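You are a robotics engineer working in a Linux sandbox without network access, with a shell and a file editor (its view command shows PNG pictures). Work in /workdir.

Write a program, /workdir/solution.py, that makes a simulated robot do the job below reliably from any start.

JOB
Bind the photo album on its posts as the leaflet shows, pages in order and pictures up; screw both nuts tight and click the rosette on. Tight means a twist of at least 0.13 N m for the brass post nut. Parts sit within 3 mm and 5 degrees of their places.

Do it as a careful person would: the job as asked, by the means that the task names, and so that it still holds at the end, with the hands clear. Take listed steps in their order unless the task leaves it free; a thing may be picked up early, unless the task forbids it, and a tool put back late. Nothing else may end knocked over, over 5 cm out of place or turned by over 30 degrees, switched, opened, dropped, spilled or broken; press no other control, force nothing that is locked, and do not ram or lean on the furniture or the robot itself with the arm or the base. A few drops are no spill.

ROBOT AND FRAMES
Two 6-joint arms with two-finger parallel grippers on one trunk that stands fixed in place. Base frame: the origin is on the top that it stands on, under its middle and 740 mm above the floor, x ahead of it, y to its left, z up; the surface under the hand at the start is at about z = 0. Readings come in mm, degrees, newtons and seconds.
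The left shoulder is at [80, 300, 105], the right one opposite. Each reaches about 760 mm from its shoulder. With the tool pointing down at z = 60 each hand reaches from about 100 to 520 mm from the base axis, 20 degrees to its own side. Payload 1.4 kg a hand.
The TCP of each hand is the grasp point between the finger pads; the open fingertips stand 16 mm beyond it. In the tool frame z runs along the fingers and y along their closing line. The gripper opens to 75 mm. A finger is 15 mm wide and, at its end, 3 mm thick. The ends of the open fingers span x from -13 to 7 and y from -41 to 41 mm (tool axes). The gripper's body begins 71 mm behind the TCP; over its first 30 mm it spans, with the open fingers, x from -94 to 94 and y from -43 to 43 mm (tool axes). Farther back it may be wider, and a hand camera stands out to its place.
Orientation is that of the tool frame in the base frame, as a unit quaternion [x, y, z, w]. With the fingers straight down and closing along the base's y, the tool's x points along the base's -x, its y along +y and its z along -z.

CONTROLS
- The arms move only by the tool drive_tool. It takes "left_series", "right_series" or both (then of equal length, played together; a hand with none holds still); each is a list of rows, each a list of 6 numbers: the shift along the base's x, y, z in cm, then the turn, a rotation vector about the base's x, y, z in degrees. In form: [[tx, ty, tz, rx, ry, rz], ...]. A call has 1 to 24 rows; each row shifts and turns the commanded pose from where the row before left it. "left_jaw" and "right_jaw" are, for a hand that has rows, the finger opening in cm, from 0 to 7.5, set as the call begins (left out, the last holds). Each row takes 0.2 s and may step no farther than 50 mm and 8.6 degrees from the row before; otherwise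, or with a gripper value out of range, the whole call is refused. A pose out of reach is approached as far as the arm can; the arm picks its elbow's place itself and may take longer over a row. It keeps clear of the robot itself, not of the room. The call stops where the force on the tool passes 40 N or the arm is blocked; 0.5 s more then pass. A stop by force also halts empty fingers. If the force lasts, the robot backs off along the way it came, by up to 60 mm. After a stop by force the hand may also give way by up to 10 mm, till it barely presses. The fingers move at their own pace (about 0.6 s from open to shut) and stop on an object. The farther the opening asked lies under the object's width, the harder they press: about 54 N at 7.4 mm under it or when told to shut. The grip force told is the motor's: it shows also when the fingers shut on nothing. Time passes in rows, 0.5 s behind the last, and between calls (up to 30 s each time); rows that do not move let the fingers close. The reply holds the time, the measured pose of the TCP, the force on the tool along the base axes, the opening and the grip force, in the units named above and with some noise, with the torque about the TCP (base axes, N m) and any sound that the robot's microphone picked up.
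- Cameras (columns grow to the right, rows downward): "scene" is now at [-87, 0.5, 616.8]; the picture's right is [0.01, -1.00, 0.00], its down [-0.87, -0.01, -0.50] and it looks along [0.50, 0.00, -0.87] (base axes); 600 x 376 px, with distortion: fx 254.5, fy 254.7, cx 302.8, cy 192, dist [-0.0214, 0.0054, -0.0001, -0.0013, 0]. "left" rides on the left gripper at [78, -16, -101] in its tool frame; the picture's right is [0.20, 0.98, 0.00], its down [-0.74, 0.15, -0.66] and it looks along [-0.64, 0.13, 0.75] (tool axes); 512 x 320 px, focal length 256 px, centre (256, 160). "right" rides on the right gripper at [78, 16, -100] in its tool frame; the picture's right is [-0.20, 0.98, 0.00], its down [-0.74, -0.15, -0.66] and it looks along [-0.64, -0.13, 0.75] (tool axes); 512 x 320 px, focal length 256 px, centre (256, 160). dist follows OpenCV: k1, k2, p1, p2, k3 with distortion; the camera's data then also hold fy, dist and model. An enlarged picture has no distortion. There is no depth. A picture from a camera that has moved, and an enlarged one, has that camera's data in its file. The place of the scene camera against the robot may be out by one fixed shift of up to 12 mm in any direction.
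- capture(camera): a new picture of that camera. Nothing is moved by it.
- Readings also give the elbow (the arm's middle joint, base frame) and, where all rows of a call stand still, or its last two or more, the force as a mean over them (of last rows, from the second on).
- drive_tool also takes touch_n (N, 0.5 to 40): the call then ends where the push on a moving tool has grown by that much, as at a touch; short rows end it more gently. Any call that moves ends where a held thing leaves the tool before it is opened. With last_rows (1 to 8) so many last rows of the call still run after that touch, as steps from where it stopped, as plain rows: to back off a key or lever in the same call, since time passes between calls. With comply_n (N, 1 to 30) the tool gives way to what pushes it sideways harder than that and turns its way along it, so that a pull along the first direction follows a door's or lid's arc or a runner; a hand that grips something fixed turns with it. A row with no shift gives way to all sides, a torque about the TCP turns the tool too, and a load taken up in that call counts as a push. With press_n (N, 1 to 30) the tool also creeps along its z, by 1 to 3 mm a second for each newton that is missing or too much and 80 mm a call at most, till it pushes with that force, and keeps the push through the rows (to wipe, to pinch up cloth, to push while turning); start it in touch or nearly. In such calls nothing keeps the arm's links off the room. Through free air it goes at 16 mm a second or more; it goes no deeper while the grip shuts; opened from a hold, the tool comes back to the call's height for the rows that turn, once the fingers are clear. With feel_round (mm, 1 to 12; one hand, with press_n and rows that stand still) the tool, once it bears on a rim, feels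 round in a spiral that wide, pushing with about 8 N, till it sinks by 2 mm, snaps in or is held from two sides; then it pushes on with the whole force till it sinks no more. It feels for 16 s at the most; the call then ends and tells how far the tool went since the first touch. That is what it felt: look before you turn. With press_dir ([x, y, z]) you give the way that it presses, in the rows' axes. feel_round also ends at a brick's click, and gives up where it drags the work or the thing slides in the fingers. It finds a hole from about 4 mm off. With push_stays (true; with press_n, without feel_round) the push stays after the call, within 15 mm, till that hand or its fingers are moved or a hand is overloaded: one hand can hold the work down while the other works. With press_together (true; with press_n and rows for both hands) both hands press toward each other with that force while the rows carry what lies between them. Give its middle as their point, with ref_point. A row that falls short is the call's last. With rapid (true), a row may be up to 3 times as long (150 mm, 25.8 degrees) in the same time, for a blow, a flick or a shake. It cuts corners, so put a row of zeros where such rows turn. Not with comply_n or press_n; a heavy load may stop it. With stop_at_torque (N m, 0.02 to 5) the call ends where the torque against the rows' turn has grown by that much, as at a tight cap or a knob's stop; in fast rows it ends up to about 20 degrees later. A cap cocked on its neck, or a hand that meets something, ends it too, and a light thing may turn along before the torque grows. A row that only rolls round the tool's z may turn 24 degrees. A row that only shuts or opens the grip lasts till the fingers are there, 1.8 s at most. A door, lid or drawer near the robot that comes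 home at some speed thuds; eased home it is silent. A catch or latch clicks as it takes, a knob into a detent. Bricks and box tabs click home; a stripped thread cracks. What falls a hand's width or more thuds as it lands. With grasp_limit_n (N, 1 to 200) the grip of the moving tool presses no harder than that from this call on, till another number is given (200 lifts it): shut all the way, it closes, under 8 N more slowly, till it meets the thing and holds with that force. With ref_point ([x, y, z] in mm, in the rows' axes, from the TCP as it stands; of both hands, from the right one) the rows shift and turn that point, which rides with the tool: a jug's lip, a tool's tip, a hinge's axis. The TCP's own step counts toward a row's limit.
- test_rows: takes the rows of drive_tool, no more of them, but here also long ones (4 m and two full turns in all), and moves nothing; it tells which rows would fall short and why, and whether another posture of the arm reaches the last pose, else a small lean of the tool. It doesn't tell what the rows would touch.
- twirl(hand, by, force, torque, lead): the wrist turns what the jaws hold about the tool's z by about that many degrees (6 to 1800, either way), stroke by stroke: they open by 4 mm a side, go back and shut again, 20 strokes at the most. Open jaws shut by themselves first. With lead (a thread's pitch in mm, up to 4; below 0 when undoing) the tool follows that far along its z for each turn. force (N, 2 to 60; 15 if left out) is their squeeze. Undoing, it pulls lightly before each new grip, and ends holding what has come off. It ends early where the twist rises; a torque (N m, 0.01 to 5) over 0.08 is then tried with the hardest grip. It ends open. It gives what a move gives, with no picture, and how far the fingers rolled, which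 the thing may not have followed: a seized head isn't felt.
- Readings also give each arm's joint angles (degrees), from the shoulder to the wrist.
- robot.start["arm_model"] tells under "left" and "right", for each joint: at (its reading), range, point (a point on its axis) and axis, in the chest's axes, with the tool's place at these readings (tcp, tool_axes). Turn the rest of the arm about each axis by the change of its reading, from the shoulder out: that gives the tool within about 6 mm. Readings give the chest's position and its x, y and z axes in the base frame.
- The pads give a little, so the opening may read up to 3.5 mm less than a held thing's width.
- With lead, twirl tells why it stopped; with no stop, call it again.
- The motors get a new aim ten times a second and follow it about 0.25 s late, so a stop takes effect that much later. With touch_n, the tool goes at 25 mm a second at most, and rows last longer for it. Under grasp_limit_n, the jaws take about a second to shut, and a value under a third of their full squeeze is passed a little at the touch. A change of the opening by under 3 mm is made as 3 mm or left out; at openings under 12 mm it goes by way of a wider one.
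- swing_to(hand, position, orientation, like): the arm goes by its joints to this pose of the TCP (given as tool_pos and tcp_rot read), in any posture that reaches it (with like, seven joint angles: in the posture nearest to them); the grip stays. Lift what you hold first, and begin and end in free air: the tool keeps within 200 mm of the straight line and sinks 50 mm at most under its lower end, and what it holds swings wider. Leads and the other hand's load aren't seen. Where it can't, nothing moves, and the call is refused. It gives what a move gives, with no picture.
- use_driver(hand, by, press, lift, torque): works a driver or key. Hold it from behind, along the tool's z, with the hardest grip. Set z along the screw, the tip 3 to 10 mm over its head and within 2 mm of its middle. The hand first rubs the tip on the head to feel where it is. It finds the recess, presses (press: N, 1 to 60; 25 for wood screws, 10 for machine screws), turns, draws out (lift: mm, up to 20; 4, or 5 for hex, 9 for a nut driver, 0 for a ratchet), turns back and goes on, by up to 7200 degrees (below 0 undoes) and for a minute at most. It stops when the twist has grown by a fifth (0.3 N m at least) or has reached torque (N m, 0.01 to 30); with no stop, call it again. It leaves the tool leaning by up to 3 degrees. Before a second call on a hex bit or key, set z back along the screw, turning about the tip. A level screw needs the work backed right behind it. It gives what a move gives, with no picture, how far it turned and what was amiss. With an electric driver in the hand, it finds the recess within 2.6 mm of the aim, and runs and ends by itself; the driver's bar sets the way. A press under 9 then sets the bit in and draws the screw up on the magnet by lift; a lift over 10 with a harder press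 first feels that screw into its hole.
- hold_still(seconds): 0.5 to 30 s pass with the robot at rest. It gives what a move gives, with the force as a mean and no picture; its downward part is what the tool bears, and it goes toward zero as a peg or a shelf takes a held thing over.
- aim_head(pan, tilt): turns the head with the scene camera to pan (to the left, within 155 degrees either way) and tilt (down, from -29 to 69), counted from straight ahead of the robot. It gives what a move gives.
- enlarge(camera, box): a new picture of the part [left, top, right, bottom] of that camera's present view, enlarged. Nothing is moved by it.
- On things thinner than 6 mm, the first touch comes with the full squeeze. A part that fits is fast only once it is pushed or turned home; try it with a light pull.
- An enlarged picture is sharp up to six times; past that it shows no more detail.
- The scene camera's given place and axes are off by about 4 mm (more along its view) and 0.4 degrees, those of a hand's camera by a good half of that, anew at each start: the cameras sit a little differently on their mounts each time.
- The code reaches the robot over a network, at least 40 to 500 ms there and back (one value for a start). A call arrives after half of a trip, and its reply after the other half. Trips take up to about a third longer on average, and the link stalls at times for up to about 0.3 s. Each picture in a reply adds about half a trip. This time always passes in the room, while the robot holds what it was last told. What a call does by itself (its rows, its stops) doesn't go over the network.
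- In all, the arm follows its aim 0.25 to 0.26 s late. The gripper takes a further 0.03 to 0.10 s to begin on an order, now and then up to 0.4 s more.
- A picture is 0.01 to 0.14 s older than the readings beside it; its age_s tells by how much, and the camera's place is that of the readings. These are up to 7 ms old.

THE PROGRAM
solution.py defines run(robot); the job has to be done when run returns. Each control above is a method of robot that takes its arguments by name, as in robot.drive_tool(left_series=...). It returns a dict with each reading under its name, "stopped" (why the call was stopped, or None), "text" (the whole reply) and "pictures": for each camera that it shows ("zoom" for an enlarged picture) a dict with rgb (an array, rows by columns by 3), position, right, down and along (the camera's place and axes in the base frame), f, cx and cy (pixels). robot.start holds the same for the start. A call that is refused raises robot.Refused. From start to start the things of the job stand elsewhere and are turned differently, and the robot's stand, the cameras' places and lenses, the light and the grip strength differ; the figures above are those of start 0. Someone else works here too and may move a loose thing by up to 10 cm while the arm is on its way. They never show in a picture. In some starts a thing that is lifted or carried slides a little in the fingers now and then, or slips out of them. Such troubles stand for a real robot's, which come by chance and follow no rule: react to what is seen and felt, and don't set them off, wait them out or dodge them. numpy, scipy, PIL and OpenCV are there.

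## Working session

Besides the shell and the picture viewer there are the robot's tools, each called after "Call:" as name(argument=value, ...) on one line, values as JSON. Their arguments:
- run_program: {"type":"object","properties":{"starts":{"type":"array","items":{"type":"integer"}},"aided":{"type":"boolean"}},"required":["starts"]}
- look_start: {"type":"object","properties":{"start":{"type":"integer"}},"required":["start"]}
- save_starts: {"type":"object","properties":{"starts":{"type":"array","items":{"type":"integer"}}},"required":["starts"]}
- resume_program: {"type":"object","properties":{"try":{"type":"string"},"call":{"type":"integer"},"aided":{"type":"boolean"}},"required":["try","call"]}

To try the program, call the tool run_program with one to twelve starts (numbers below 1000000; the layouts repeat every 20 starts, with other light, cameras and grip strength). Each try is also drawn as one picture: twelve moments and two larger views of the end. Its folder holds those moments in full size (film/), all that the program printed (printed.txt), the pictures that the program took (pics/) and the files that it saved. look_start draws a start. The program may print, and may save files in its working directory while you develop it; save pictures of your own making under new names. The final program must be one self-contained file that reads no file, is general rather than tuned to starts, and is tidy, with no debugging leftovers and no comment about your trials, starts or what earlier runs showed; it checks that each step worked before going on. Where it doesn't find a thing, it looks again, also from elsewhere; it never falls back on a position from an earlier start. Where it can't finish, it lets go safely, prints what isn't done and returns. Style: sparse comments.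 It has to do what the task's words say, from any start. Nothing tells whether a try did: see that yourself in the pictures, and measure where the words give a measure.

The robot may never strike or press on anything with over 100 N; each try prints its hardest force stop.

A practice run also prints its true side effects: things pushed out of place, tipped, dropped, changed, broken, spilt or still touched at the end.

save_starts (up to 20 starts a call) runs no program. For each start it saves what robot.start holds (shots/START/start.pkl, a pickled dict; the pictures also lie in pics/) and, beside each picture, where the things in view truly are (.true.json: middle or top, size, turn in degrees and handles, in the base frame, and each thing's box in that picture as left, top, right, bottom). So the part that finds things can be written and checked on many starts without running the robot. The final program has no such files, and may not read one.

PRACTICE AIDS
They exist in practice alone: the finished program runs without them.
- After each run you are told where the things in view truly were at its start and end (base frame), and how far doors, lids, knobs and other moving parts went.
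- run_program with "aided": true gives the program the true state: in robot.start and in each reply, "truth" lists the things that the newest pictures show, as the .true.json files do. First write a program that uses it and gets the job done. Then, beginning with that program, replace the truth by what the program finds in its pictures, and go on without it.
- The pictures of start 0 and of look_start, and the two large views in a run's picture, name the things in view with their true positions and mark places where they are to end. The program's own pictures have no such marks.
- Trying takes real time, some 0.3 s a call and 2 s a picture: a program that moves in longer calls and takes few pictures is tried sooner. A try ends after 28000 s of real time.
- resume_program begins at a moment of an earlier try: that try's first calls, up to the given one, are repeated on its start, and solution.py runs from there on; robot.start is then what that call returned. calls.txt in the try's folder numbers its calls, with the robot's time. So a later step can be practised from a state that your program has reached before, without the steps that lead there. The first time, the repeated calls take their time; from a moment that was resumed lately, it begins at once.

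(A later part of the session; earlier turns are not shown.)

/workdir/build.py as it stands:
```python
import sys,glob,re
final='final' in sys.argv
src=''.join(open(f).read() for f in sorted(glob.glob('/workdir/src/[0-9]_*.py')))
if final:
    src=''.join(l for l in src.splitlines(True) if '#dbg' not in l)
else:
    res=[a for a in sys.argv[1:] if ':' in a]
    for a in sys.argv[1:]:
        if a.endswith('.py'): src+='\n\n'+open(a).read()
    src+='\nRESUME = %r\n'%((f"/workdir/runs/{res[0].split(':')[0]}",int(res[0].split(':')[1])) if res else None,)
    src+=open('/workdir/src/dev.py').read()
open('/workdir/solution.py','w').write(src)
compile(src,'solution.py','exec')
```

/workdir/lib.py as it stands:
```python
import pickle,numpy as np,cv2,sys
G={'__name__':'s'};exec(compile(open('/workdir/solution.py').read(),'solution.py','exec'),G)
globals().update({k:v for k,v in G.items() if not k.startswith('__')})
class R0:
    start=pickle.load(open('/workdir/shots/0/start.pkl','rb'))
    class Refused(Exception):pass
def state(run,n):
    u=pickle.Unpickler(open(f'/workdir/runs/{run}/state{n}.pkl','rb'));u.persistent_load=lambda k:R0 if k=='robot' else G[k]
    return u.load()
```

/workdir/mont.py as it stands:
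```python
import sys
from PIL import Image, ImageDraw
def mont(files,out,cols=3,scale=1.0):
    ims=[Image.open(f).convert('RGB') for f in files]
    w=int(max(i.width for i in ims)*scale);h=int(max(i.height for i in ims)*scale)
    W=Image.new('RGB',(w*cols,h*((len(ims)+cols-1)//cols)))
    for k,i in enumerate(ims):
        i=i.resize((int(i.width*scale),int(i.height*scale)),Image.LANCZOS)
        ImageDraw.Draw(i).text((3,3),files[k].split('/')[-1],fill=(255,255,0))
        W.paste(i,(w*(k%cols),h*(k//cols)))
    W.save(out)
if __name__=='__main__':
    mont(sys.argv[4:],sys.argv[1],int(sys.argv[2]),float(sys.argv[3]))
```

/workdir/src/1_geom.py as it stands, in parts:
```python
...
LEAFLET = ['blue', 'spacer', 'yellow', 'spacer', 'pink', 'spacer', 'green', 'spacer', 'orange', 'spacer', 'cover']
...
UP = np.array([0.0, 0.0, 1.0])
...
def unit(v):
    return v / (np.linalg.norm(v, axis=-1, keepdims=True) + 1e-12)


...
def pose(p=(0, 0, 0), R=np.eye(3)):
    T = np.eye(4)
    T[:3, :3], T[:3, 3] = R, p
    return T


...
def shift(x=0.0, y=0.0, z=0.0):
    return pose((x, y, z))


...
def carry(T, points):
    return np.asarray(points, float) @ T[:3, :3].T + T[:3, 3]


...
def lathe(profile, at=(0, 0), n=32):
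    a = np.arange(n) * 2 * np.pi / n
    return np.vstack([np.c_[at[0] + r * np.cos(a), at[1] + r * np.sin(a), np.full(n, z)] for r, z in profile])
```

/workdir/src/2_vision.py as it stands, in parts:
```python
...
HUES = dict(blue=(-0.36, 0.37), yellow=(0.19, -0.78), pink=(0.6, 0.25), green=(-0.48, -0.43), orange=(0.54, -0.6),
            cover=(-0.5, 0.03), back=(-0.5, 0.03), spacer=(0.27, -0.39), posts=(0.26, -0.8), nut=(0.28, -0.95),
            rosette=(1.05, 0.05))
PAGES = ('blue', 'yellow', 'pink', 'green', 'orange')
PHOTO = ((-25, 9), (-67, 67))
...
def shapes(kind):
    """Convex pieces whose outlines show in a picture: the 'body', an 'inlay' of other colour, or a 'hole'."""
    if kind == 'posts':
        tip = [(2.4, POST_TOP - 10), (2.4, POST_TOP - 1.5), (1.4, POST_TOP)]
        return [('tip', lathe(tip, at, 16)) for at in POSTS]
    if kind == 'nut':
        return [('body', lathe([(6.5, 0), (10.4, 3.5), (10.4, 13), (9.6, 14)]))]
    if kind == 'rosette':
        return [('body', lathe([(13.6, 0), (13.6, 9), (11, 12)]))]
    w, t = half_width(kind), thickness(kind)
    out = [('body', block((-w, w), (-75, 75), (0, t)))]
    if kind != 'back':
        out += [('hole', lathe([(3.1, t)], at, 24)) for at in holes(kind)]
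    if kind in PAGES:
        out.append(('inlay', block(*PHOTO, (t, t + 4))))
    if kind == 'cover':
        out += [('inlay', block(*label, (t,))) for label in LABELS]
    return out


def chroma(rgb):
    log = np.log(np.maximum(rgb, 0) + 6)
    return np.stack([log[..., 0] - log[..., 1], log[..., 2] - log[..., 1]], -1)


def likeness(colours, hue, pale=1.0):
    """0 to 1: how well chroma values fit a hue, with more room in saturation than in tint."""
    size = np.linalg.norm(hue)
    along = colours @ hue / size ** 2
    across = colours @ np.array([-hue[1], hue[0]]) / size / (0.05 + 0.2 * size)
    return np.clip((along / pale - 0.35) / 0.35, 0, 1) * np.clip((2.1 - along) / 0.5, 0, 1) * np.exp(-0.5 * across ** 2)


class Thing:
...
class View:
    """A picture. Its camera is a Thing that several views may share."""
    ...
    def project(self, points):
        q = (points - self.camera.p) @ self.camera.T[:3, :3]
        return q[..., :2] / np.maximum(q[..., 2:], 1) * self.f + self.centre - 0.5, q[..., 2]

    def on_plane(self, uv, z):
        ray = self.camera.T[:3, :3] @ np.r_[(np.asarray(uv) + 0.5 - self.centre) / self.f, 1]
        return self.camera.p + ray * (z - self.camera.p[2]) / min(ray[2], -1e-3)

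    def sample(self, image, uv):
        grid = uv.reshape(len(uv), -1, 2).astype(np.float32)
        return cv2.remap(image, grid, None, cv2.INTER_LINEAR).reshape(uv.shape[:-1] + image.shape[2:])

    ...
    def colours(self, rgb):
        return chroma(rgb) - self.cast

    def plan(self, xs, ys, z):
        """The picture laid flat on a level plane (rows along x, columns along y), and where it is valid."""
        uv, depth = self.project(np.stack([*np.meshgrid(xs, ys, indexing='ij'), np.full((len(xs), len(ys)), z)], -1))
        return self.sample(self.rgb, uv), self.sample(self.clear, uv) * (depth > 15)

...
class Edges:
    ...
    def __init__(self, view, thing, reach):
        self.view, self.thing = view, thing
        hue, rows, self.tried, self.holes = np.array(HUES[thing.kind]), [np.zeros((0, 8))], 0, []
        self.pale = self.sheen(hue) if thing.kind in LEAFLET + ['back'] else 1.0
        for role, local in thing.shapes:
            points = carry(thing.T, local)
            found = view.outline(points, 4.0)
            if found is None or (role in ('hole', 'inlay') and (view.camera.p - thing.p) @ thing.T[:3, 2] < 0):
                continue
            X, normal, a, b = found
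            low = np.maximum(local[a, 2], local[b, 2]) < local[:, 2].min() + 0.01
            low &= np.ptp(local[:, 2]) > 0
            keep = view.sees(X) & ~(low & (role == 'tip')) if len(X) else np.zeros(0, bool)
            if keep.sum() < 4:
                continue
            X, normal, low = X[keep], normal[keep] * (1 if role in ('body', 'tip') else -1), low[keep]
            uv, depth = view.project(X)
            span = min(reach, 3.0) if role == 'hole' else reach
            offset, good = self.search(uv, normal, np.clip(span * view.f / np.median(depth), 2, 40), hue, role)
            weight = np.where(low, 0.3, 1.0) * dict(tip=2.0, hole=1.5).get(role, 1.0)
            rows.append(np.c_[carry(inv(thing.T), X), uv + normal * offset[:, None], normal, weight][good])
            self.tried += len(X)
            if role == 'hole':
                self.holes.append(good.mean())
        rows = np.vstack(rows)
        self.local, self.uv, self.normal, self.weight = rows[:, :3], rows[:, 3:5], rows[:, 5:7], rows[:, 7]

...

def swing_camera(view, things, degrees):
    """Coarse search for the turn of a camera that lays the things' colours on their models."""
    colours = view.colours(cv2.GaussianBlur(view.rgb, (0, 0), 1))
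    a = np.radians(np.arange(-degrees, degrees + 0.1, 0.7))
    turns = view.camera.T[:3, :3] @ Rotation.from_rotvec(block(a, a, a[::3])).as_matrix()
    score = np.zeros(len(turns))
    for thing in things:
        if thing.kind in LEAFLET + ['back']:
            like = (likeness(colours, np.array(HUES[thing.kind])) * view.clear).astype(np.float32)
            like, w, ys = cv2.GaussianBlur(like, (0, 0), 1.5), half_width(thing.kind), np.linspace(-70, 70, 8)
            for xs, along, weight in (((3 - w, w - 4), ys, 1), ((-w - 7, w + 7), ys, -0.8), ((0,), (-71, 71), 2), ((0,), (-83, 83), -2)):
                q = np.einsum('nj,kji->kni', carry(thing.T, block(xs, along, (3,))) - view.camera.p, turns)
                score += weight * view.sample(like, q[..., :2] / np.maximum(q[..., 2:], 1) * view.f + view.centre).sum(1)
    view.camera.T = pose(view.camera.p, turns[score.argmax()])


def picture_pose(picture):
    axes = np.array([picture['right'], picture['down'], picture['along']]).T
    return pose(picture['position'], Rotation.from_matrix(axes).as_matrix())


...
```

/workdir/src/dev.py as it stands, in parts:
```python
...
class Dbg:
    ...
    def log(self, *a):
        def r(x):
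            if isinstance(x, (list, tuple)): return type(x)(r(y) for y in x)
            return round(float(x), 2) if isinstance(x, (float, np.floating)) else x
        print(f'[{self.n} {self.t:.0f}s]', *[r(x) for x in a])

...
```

View /tmp/m.png

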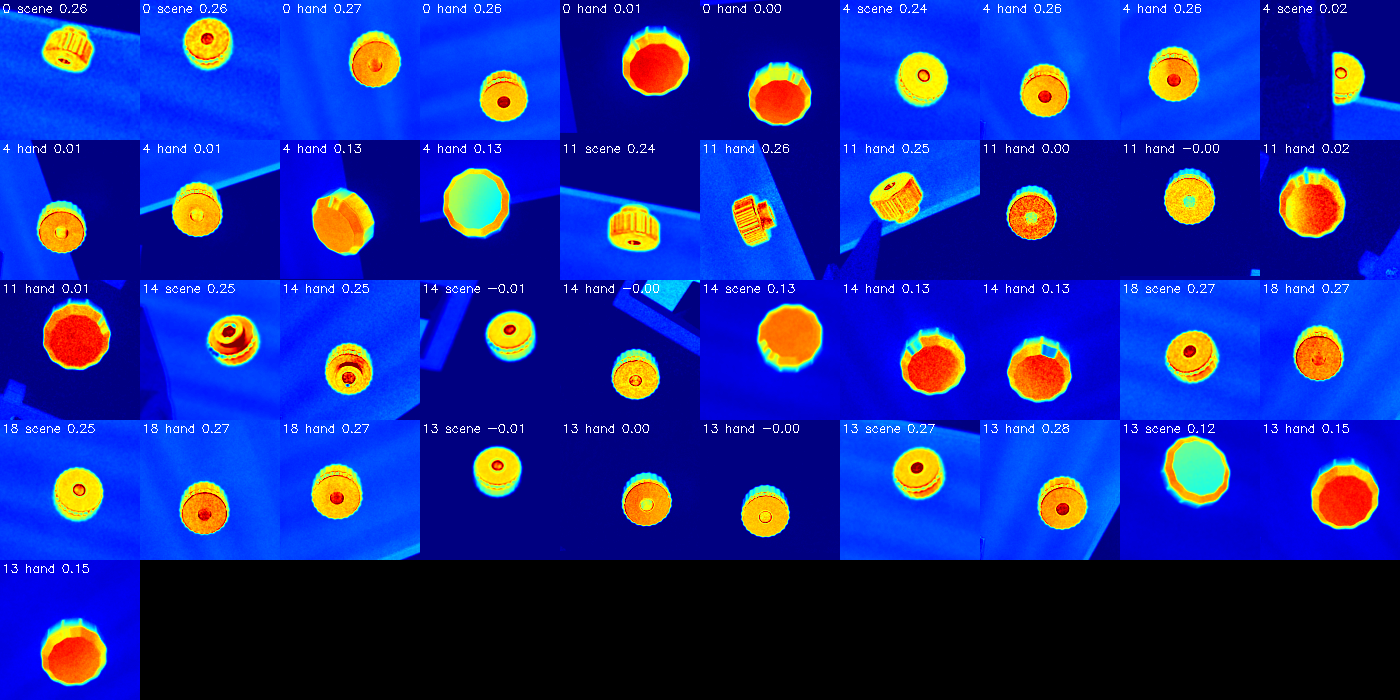

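```bash
cd /workdir; python3 - <<'E'
import re
p='src/2_vision.py';s=open(p).read()
s=s.replace("""        return [('body', lathe([(6.5, 0), (10.4, 3.5), (10.4, 13), (9.6, 14)]))]""","""        return [('body', lathe([(10.4, 5), (10.4, 13.2), (9.6, 14)])), ('body', lathe([(6, 0), (6, 5)]))]""")
s=s.replace("""PAGES = (""","""RADIUS = dict(nut=10.4, rosette=13.7)
PALE = dict(nut=0.8, rosette=0.6)
PAGES = (""",1)
s=s.replace("""if thing.kind in LEAFLET + ['back'] else 1.0""","""if thing.kind in LEAFLET + ['back'] else PALE.get(thing.kind, 1.0)""")
s=s.replace("""def swing_camera(""",'''def spot_round(view, kind, xs, ys, z=14.0):
    """Rough middles of the nuts or rosettes within a region, best first."""
    xs, ys, r = np.arange(xs[0] - 20, xs[1] + 20.0), np.arange(ys[0] - 20, ys[1] + 20.0), RADIUS[kind]
    rgb, clear = view.plan(xs, ys, z)
    like = likeness(view.colours(cv2.GaussianBlur(rgb, (0, 0), 1)), np.array(HUES[kind]), 1.4 * PALE[kind]) * clear
    out = np.hypot(*np.mgrid[-25:26, -25:26])
    disc, ring = out < r - 1, (out > r + 6) & (out < r + 10)
    score = cv2.filter2D(like.astype(np.float32), -1, disc / disc.sum() - 1.5 * ring / ring.sum(), borderType=cv2.BORDER_CONSTANT)
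    found = []
    while score.max() > 0.4 and len(found) < 8:
        i, j = np.unravel_index(score.argmax(), score.shape)
        found.append(np.array([xs[i], ys[j], z]))
        cv2.circle(score, (int(j), int(i)), int(1.8 * r), 0, -1)
    return found


def middle(thing):
    return carry(thing.T, (0, 0, 9.5 if thing.kind == 'nut' else 6))


def round_part(kind, centre, axis):
    side = unit(np.cross(axis, (0.01, 1, 0.02)))
    thing = Thing(kind, pose(R=np.c_[side, np.cross(axis, side), axis]))
    thing.T = shift(*(centre - middle(thing))) @ thing.T
    return thing


class Patch:
    """The bit of a view round a nut or rosette, at 3 pixels a mm, to try silhouettes on."""

    def __init__(self, view, kind, centre):
        self.view = view
        self.uv, depth = view.project(centre)
        self.scale = 3 * depth / view.f
        grid = self.uv + np.stack(np.mgrid[-90:91, -90:91][::-1], -1) / self.scale
        self.rgb = view.sample(cv2.GaussianBlur(view.rgb, (0, 0), 0.6), grid)
        self.clear = view.sample(view.clear, grid)
        self.like = ((likeness(view.colours(self.rgb), np.array(HUES[kind]), PALE[kind]) - 0.5) * self.clear).astype(np.float32)

    def pixels(self, points):
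        return (self.view.project(points)[0] - self.uv) * self.scale + 90

    def match(self, thing, play):
        """Area in square mm that speaks for a pose, when its silhouette may shift by some mm; and that shift."""
        mask, n = np.zeros((181, 181), np.float32), int(3 * play)
        for _, points in thing.shapes:
            cv2.fillConvexPoly(mask, cv2.convexHull((16 * self.pixels(carry(thing.T, points))).astype(np.int32)), 1, shift=4)
        score = cv2.matchTemplate(self.like, mask[n:181 - n, n:181 - n], cv2.TM_CCORR)
        return score.max() / 9, (np.array(cv2.minMaxLoc(score)[3]) - n) / 3

    def hole_contrast(self, thing):
        """How much sharper the rim of the hole is than the face round it, which is plain on a nut's top."""
        picture = cv2.GaussianBlur(np.dstack([np.log(self.rgb.sum(2) + 18), chroma(self.rgb)[..., 1]]), (0, 0), 1.3)
        edge = np.sqrt(sum((g ** 2).sum(2) for g in np.gradient(picture, axis=(0, 1)))).astype(np.float32)
        offset = 3 * self.match(thing, 3)[1]
        rim, face = (self.view.sample(edge, offset + self.pixels(carry(thing.T, lathe([(r, 14) for r in radii])))).mean()
                     for radii in ((2.2, 2.6, 3), (5, 6, 7, 8)))
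        return rim / face, face


def swing_camera(''')
open(p,'w').write(s)
E
python3 build.py; cat > /tmp/rd.py <<'E'
from lib import *
def load(s):
    d=pickle.load(open(f'/workdir/runs/017_start{s}/data.pkl','rb'))
    out=[]
    for x in d:
        v=View(dict(rgb=x[2],f=x[3],cx=x[4][0],cy=x[4][1]),Thing('camera',x[5].copy()),x[6])
        out.append((x[0],x[1],v))
    return out
E
python3 - <<'E'
exec(open('/tmp/rd.py').read())
import time
for s in (0,4,11,14,18,13):
    d=load(s)
    for k in ('nut','rosette'):
        t=time.time()
        print(s,k,[p[:2].tolist() for kk,_,v in d if kk=='tile' for p in spot_round(v,k,(0,620),(-400,620))],round(time.time()-t,1))
    for kk,t,v in d:
        if kk!='tile' and 'nut' in t['name']:
            c=np.array(t['centre'])
            f=spot_round(v,'nut',c[0]+np.array([-15,15]),c[1]+np.array([-15,15]),c[2]+2.5)
            if not f: continue
            P=Patch(v,'nut',f[0])
            u=round_part('nut',f[0],UP);dn=round_part('nut',f[0],-UP)
            print('   ',kk,t['tilt'],f[0]-c,np.round(P.match(u,5)[0],1),np.round(P.match(dn,5)[0],1),np.round(P.like.clip(0).sum()/9,1),np.round(P.hole_contrast(u),3))
E
```

```text
0 nut [[152.0, 146.0], [195.0, 246.0], [152.0, 146.0], [195.0, 247.0], [555.0, -171.0], [554.0, -38.0], [555.0, -73.0], [555.0, -137.0], [556.0, -91.0], [556.0, -119.0], [555.0, -100.0], [554.0, -38.0], [555.0, -72.0]] 0.4
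0 rosette [[250.0, 70.0], [250.0, 69.0], [371.0, -286.0], [253.0, 70.0], [625.0, -46.0]] 0.4
    scene 90 [9.  4.  2.5] 141.2 141.1 156.9 [0.78 0.05]
    scene 0 [11.   4.   2.5] 177.7 176.9 179.9 [9.08 0.02]
    hand 0 [11.   1.   2.5] 186.0 186.1 188.2 [2.54 0.01]
    hand 0 [14.   2.   2.5] 182.7 182.2 184.0 [18.84  0.01]
4 nut [[134.0, -72.0], [200.0, -18.0], [134.0, -72.0], [201.0, -18.0], [541.0, -178.0], [540.0, -45.0], [541.0, -79.0], [542.0, -144.0], [542.0, -120.0], [541.0, -102.0], [204.0, -17.0], [541.0, -111.0], [540.0, -45.0], [541.0, -79.0]] 0.4
4 rosette [[192.0, 78.0], [192.0, 79.0], [358.0, -294.0], [616.0, -52.0], [633.0, 198.0]] 0.4
    scene 0 [-3.  -5.   2.5] 187.1 186.9 188.5 [55.9  0. ]
    hand 0 [-7.  -8.   2.5] 188.0 188.5 190.6 [8.45 0.01]
    hand 0 [-1.  -7.   2.5] 189.6 189.7 192.1 [4.97 0.02]
    scene 0 [-3.  -6.   2.5] 49.9 49.6 118.2 [2.71 0.05]
    hand 0 [-6.  -7.   2.5] 182.4 182.1 185.7 [6.44 0.01]
    hand 0 [-2.  -5.   2.5] 180.8 180.0 184.6 [2.79 0.02]
11 nut [[273.0, 96.0], [178.0, -127.0], [273.0, 96.0], [178.0, -127.0], [536.0, -178.0], [536.0, -44.0], [537.0, -143.0], [537.0, -78.0], [537.0, -121.0], [537.0, -97.0], [273.0, 96.0], [537.0, -108.0], [535.0, -44.0], [537.0, -79.0]] 0.4
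11 rosette [[353.0, -292.0], [352.0, -292.0], [612.0, -52.0], [407.0, 145.0], [405.0, 151.0], [630.0, 198.0]] 0.4
    scene 90 [-9.  -2.   2.5] 138.4 138.6 160.1 [0.99 0.05]
    hand 90 [-8.   0.   2.5] 103.9 103.0 139.7 [1.08 0.07]
    hand 90 [-7.  -2.   2.5] 135.0 134.5 154.8 [0.93 0.05]
    hand 0 [-8.  -2.   2.5] 167.6 167.2 179.1 [5.28 0.02]
    hand 0 [-6.  -1.   2.5] 159.6 158.6 175.5 [14.29  0.01]
14 nut [[261.0, 228.0], [173.0, 282.0], [261.0, 229.0], [173.0, 282.0], [549.0, -135.0], [550.0, -2.0], [550.0, -100.0], [551.0, -36.0], [551.0, -78.0], [551.0, -55.0], [261.0, 229.0], [551.0, -56.0], [550.0, -1.0], [551.0, -35.0]] 0.4
14 rosette [[120.0, 100.0], [327.0, -402.0], [385.0, -402.0], [120.0, 100.0], [365.0, -247.0], [624.0, -8.0]] 0.4
    scene 180 [ 7.  -8.   2.5] 163.4 163.2 171.6 [1.66 0.06]
    hand 180 [ 6.  -6.   2.5] 168.1 166.9 175.2 [1.4  0.06]
    scene 0 [ 9.  -7.   2.5] 151.8 151.4 166.7 [25.42  0.01]
    hand 0 [ 8.  -9.   2.5] 168.2 167.3 178.1 [14.14  0.01]
18 nut [[153.0, -15.0], [152.0, -15.0], [146.0, 262.0], [145.0, 262.0], [542.0, -76.0], [541.0, 57.0], [543.0, -42.0], [543.0, 23.0], [543.0, 3.0], [543.0, -23.0], [543.0, 3.0], [542.0, 57.0], [543.0, 23.0]] 0.4
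18 rosette [[323.0, -346.0], [381.0, -345.0], [359.0, -190.0], [618.0, 53.0]] 0.4
    scene 0 [-3.  -2.   2.5] 184.3 184.1 185.8 [19.8   0.01]
    hand 0 [-3.  -4.   2.5] 186.0 185.9 187.9 [2.59 0.01]
    scene 0 [-2.  -3.   2.5] 180.4 180.1 182.2 [47.42  0.  ]
    hand 0 [-6.  -7.   2.5] 187.4 188.0 190.0 [4.15 0.01]
    hand 0 [-1.  -6.   2.5] 189.3 189.7 192.1 [3.88 0.02]
13 nut [[281.0, 74.0], [183.0, 240.0], [284.0, 75.0], [183.0, 240.0], [553.0, -177.0], [552.0, -44.0], [554.0, -143.0], [553.0, -78.0], [554.0, -96.0], [554.0, -124.0], [284.0, 75.0], [553.0, -102.0], [552.0, -44.0], [553.0, -78.0]] 0.4
13 rosette [[81.0, -106.0], [81.0, -106.0], [370.0, -292.0], [624.0, -52.0], [287.0, 452.0]] 0.4
    scene 0 [10.  -1.   2.5] 151.5 151.3 166.7 [36.92  0.01]
    hand 0 [ 7.  -4.   2.5] 172.5 171.5 182.4 [14.46  0.01]
    hand 0 [10.  -2.   2.5] 169.5 168.4 180.1 [25.92  0.01]
    scene 0 [ 9.  -1.   2.5] 184.8 185.0 186.2 [31.24  0.01]
    hand 0 [ 8.  -4.   2.5] 186.0 185.6 187.8 [12.34  0.01]
```

```bash
cd /workdir; python3 - <<'E'
exec(open('/tmp/rd.py').read())
d=load(11)
xs,ys=np.arange(0,660,1.0),np.arange(-420,560,1.0)
im=np.zeros((len(xs),len(ys),3),'f4')
for kk,t,v in d:
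    if kk=='tile':
        rgb,c=v.plan(xs,ys,14); im[c>.99]=rgb[c>.99]
im=im[::-1,::-1].astype('u1').copy()
for x in range(0,660,100): cv2.putText(im,str(x),(0,659-x),0,.4,(255,0,0))
for y in range(-400,560,100): cv2.putText(im,str(y),(559-y,650),0,.4,(255,0,0))
cv2.imwrite('/tmp/m.png',cv2.resize(im[...,::-1],None,fx=1.4,fy=1.4))
E
ls runs/016_start0 runs/016_start0/film | head -40
```

```text
runs/016_start0:
calls.txt
film
film.png
log.txt
pics
printed.txt
rec.pkl
solution.py
state437.pkl
state467.pkl

runs/016_start0/film:
00_0s.png
01_26s.png
02_55s.png
03_81s.png
04_104s.png
05_132s.png
06_164s.png
07_204s.png
08_258s.png
09_319s.png
10_392s.png
11_481s.png
```

View /tmp/m.png

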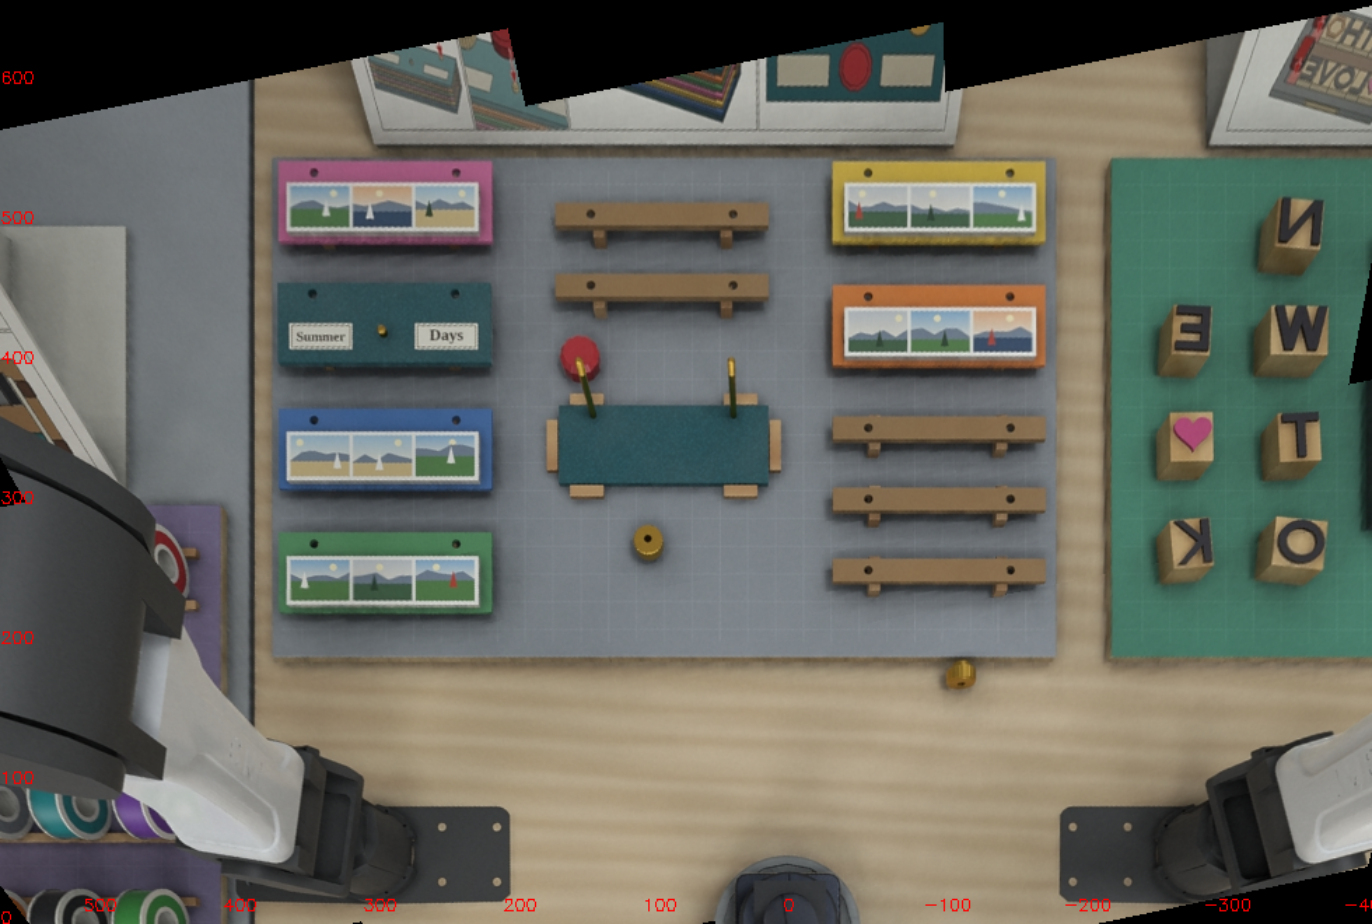

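```bash
cd /workdir; ls shots/19/pics runs/016_start0/pics | head -20; python3 mont.py /tmp/m.png 2 1.3 runs/016_start0/film/11_481s.png shots/19/pics/000_scene.png shots/19/pics/000_left.png shots/10/pics/000_scene.png
```

```text
runs/016_start0/pics:
482_left.json
482_left.png
484_left.json
484_left.png
492_left.json
492_left.png
493_zoom.json
493_zoom.png
494_zoom.json
494_zoom.png
496_zoom.json
496_zoom.png
497_zoom.json
497_zoom.png
499_zoom.json
499_zoom.png
500_zoom.json
500_zoom.png
502_zoom.json
```

View /tmp/m.png

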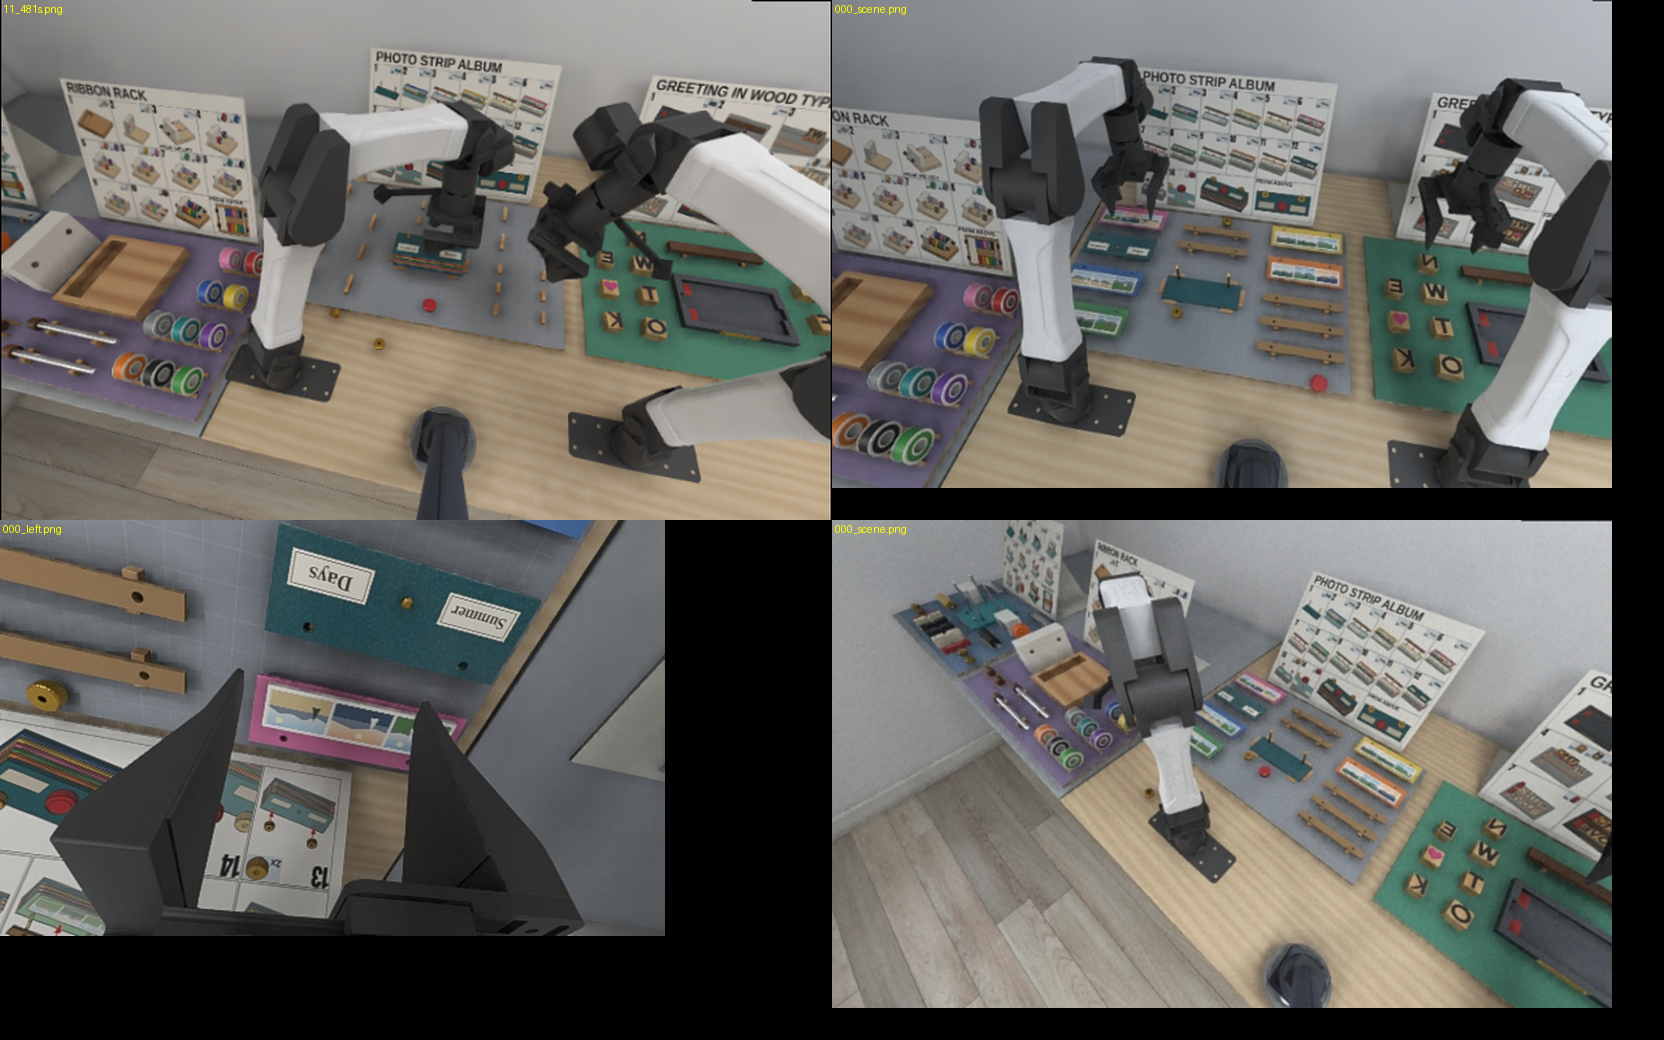

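View /workdir/runs/016_start0/film.png

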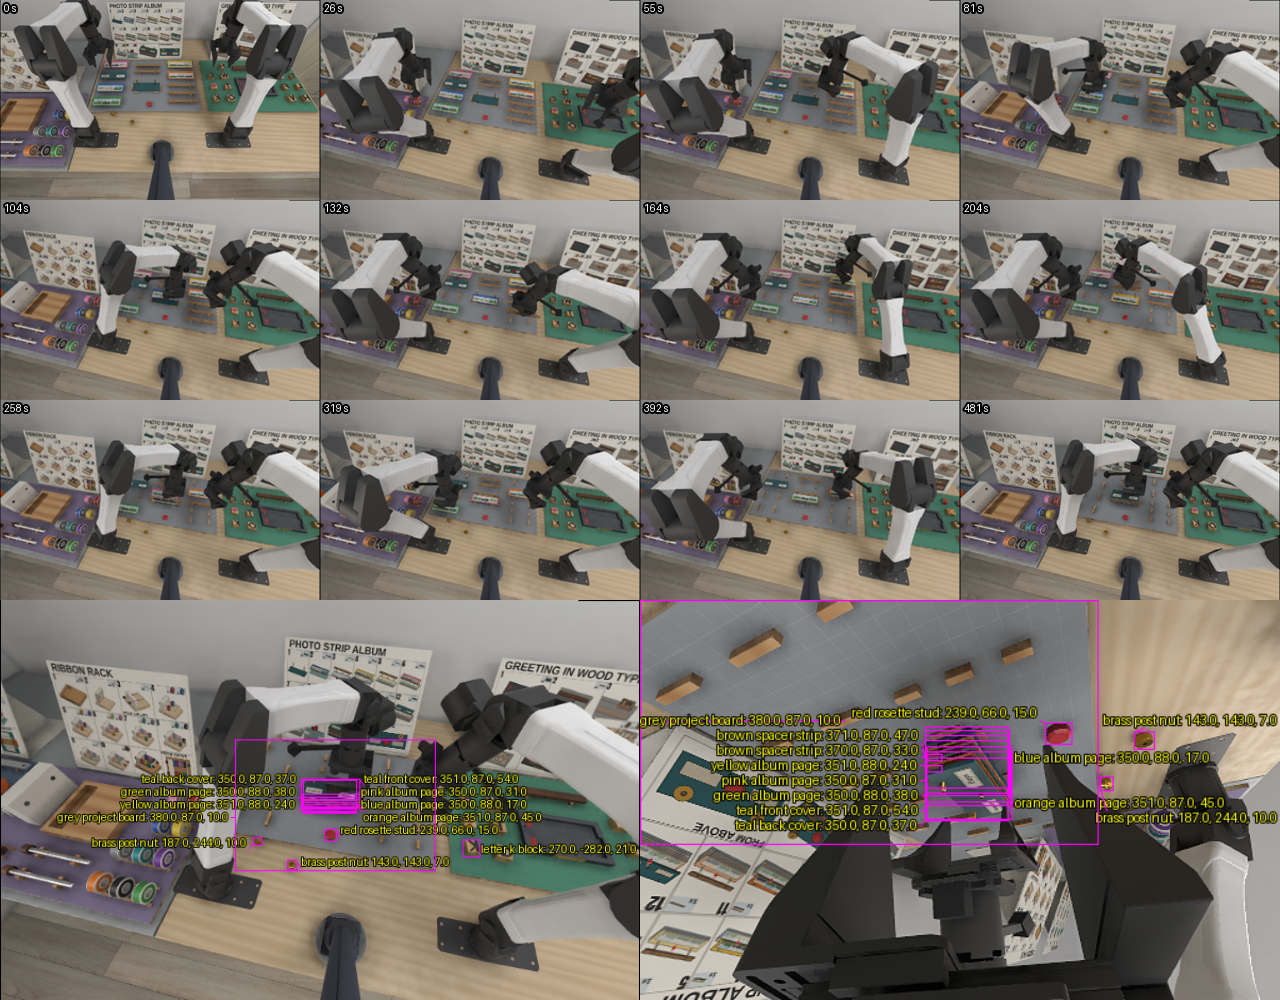

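```bash
cd /workdir; python3 - <<'E'
import json,glob
names={}
for s in range(20):
    for f in glob.glob(f'shots/{s}/pics/*.true.json'):
        d=json.load(open(f))
        d=d if isinstance(d,list) else d.get('things',d)
        for t in d:
            names.setdefault(t['name'],{})[s]={k:v for k,v in t.items() if k not in('box','name')}
for n,v in names.items():
    if any(w in n for w in('board','leaflet','card','back','instr')): print(n,len(v),list(v.items())[:2], v.get(19))
print(list(names))
E
cat runs/016_start0/printed.txt | head -30
```

```text
green project board 1 [(10, {'centre': [380.0, -317.0, 9.0], 'size': [565.0, 360.0, 17.0], 'yaw': -90.0, 'tilt': 0, 'foot_top_z': [0.0, 17.0]})] None
['blue album page', 'brown spacer strip', 'yellow album page', 'pink album page', 'green album page', 'orange album page', 'teal front cover', 'brass post nut', 'red rosette stud', 'letter e block', 'heart block', 'letter w block', 'letter t block', 'letter n block', 'iron chase', 'green project board']
 (192, 0.7)] sd [0.09 0.12 0.12 0.08 0.17 0.08]
[465 478s] low -9.44 [ 0.2   0.14 -9.54  0.06  0.14 -9.69] 0.09 [ 1.8 -1.8  0. ]
[467 481s] SAVED 467
 real 64s
```

```bash
cd /workdir; python3 - <<'E'
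from lib import *
st=pickle.load(open('shots/19/start.pkl','rb'));p=st['pictures']['scene']
v=View(p,Thing('camera',picture_pose(p)),np.zeros(2))
# right edge of leaflet: top (1337,83) bottom (1312,226) in montage (offset 832, x1.3)
b=v.on_plane(np.array([1312-832,226])/1.3,0);print(b)
for z in (100,140,160,180,200,220,240): print(z,v.on_plane(np.array([1337-832,83])/1.3,z))
E
```

```text
[543.38 -79.09   0.  ]
100 [1043.09 -119.53  100.  ]
140 [ 958.72 -109.38  140.  ]
160 [ 916.54 -104.3   160.  ]
180 [874.35 -99.23 180.  ]
200 [832.16 -94.15 200.  ]
220 [789.98 -89.08 220.  ]
240 [747.79 -84.01 240.  ]
```

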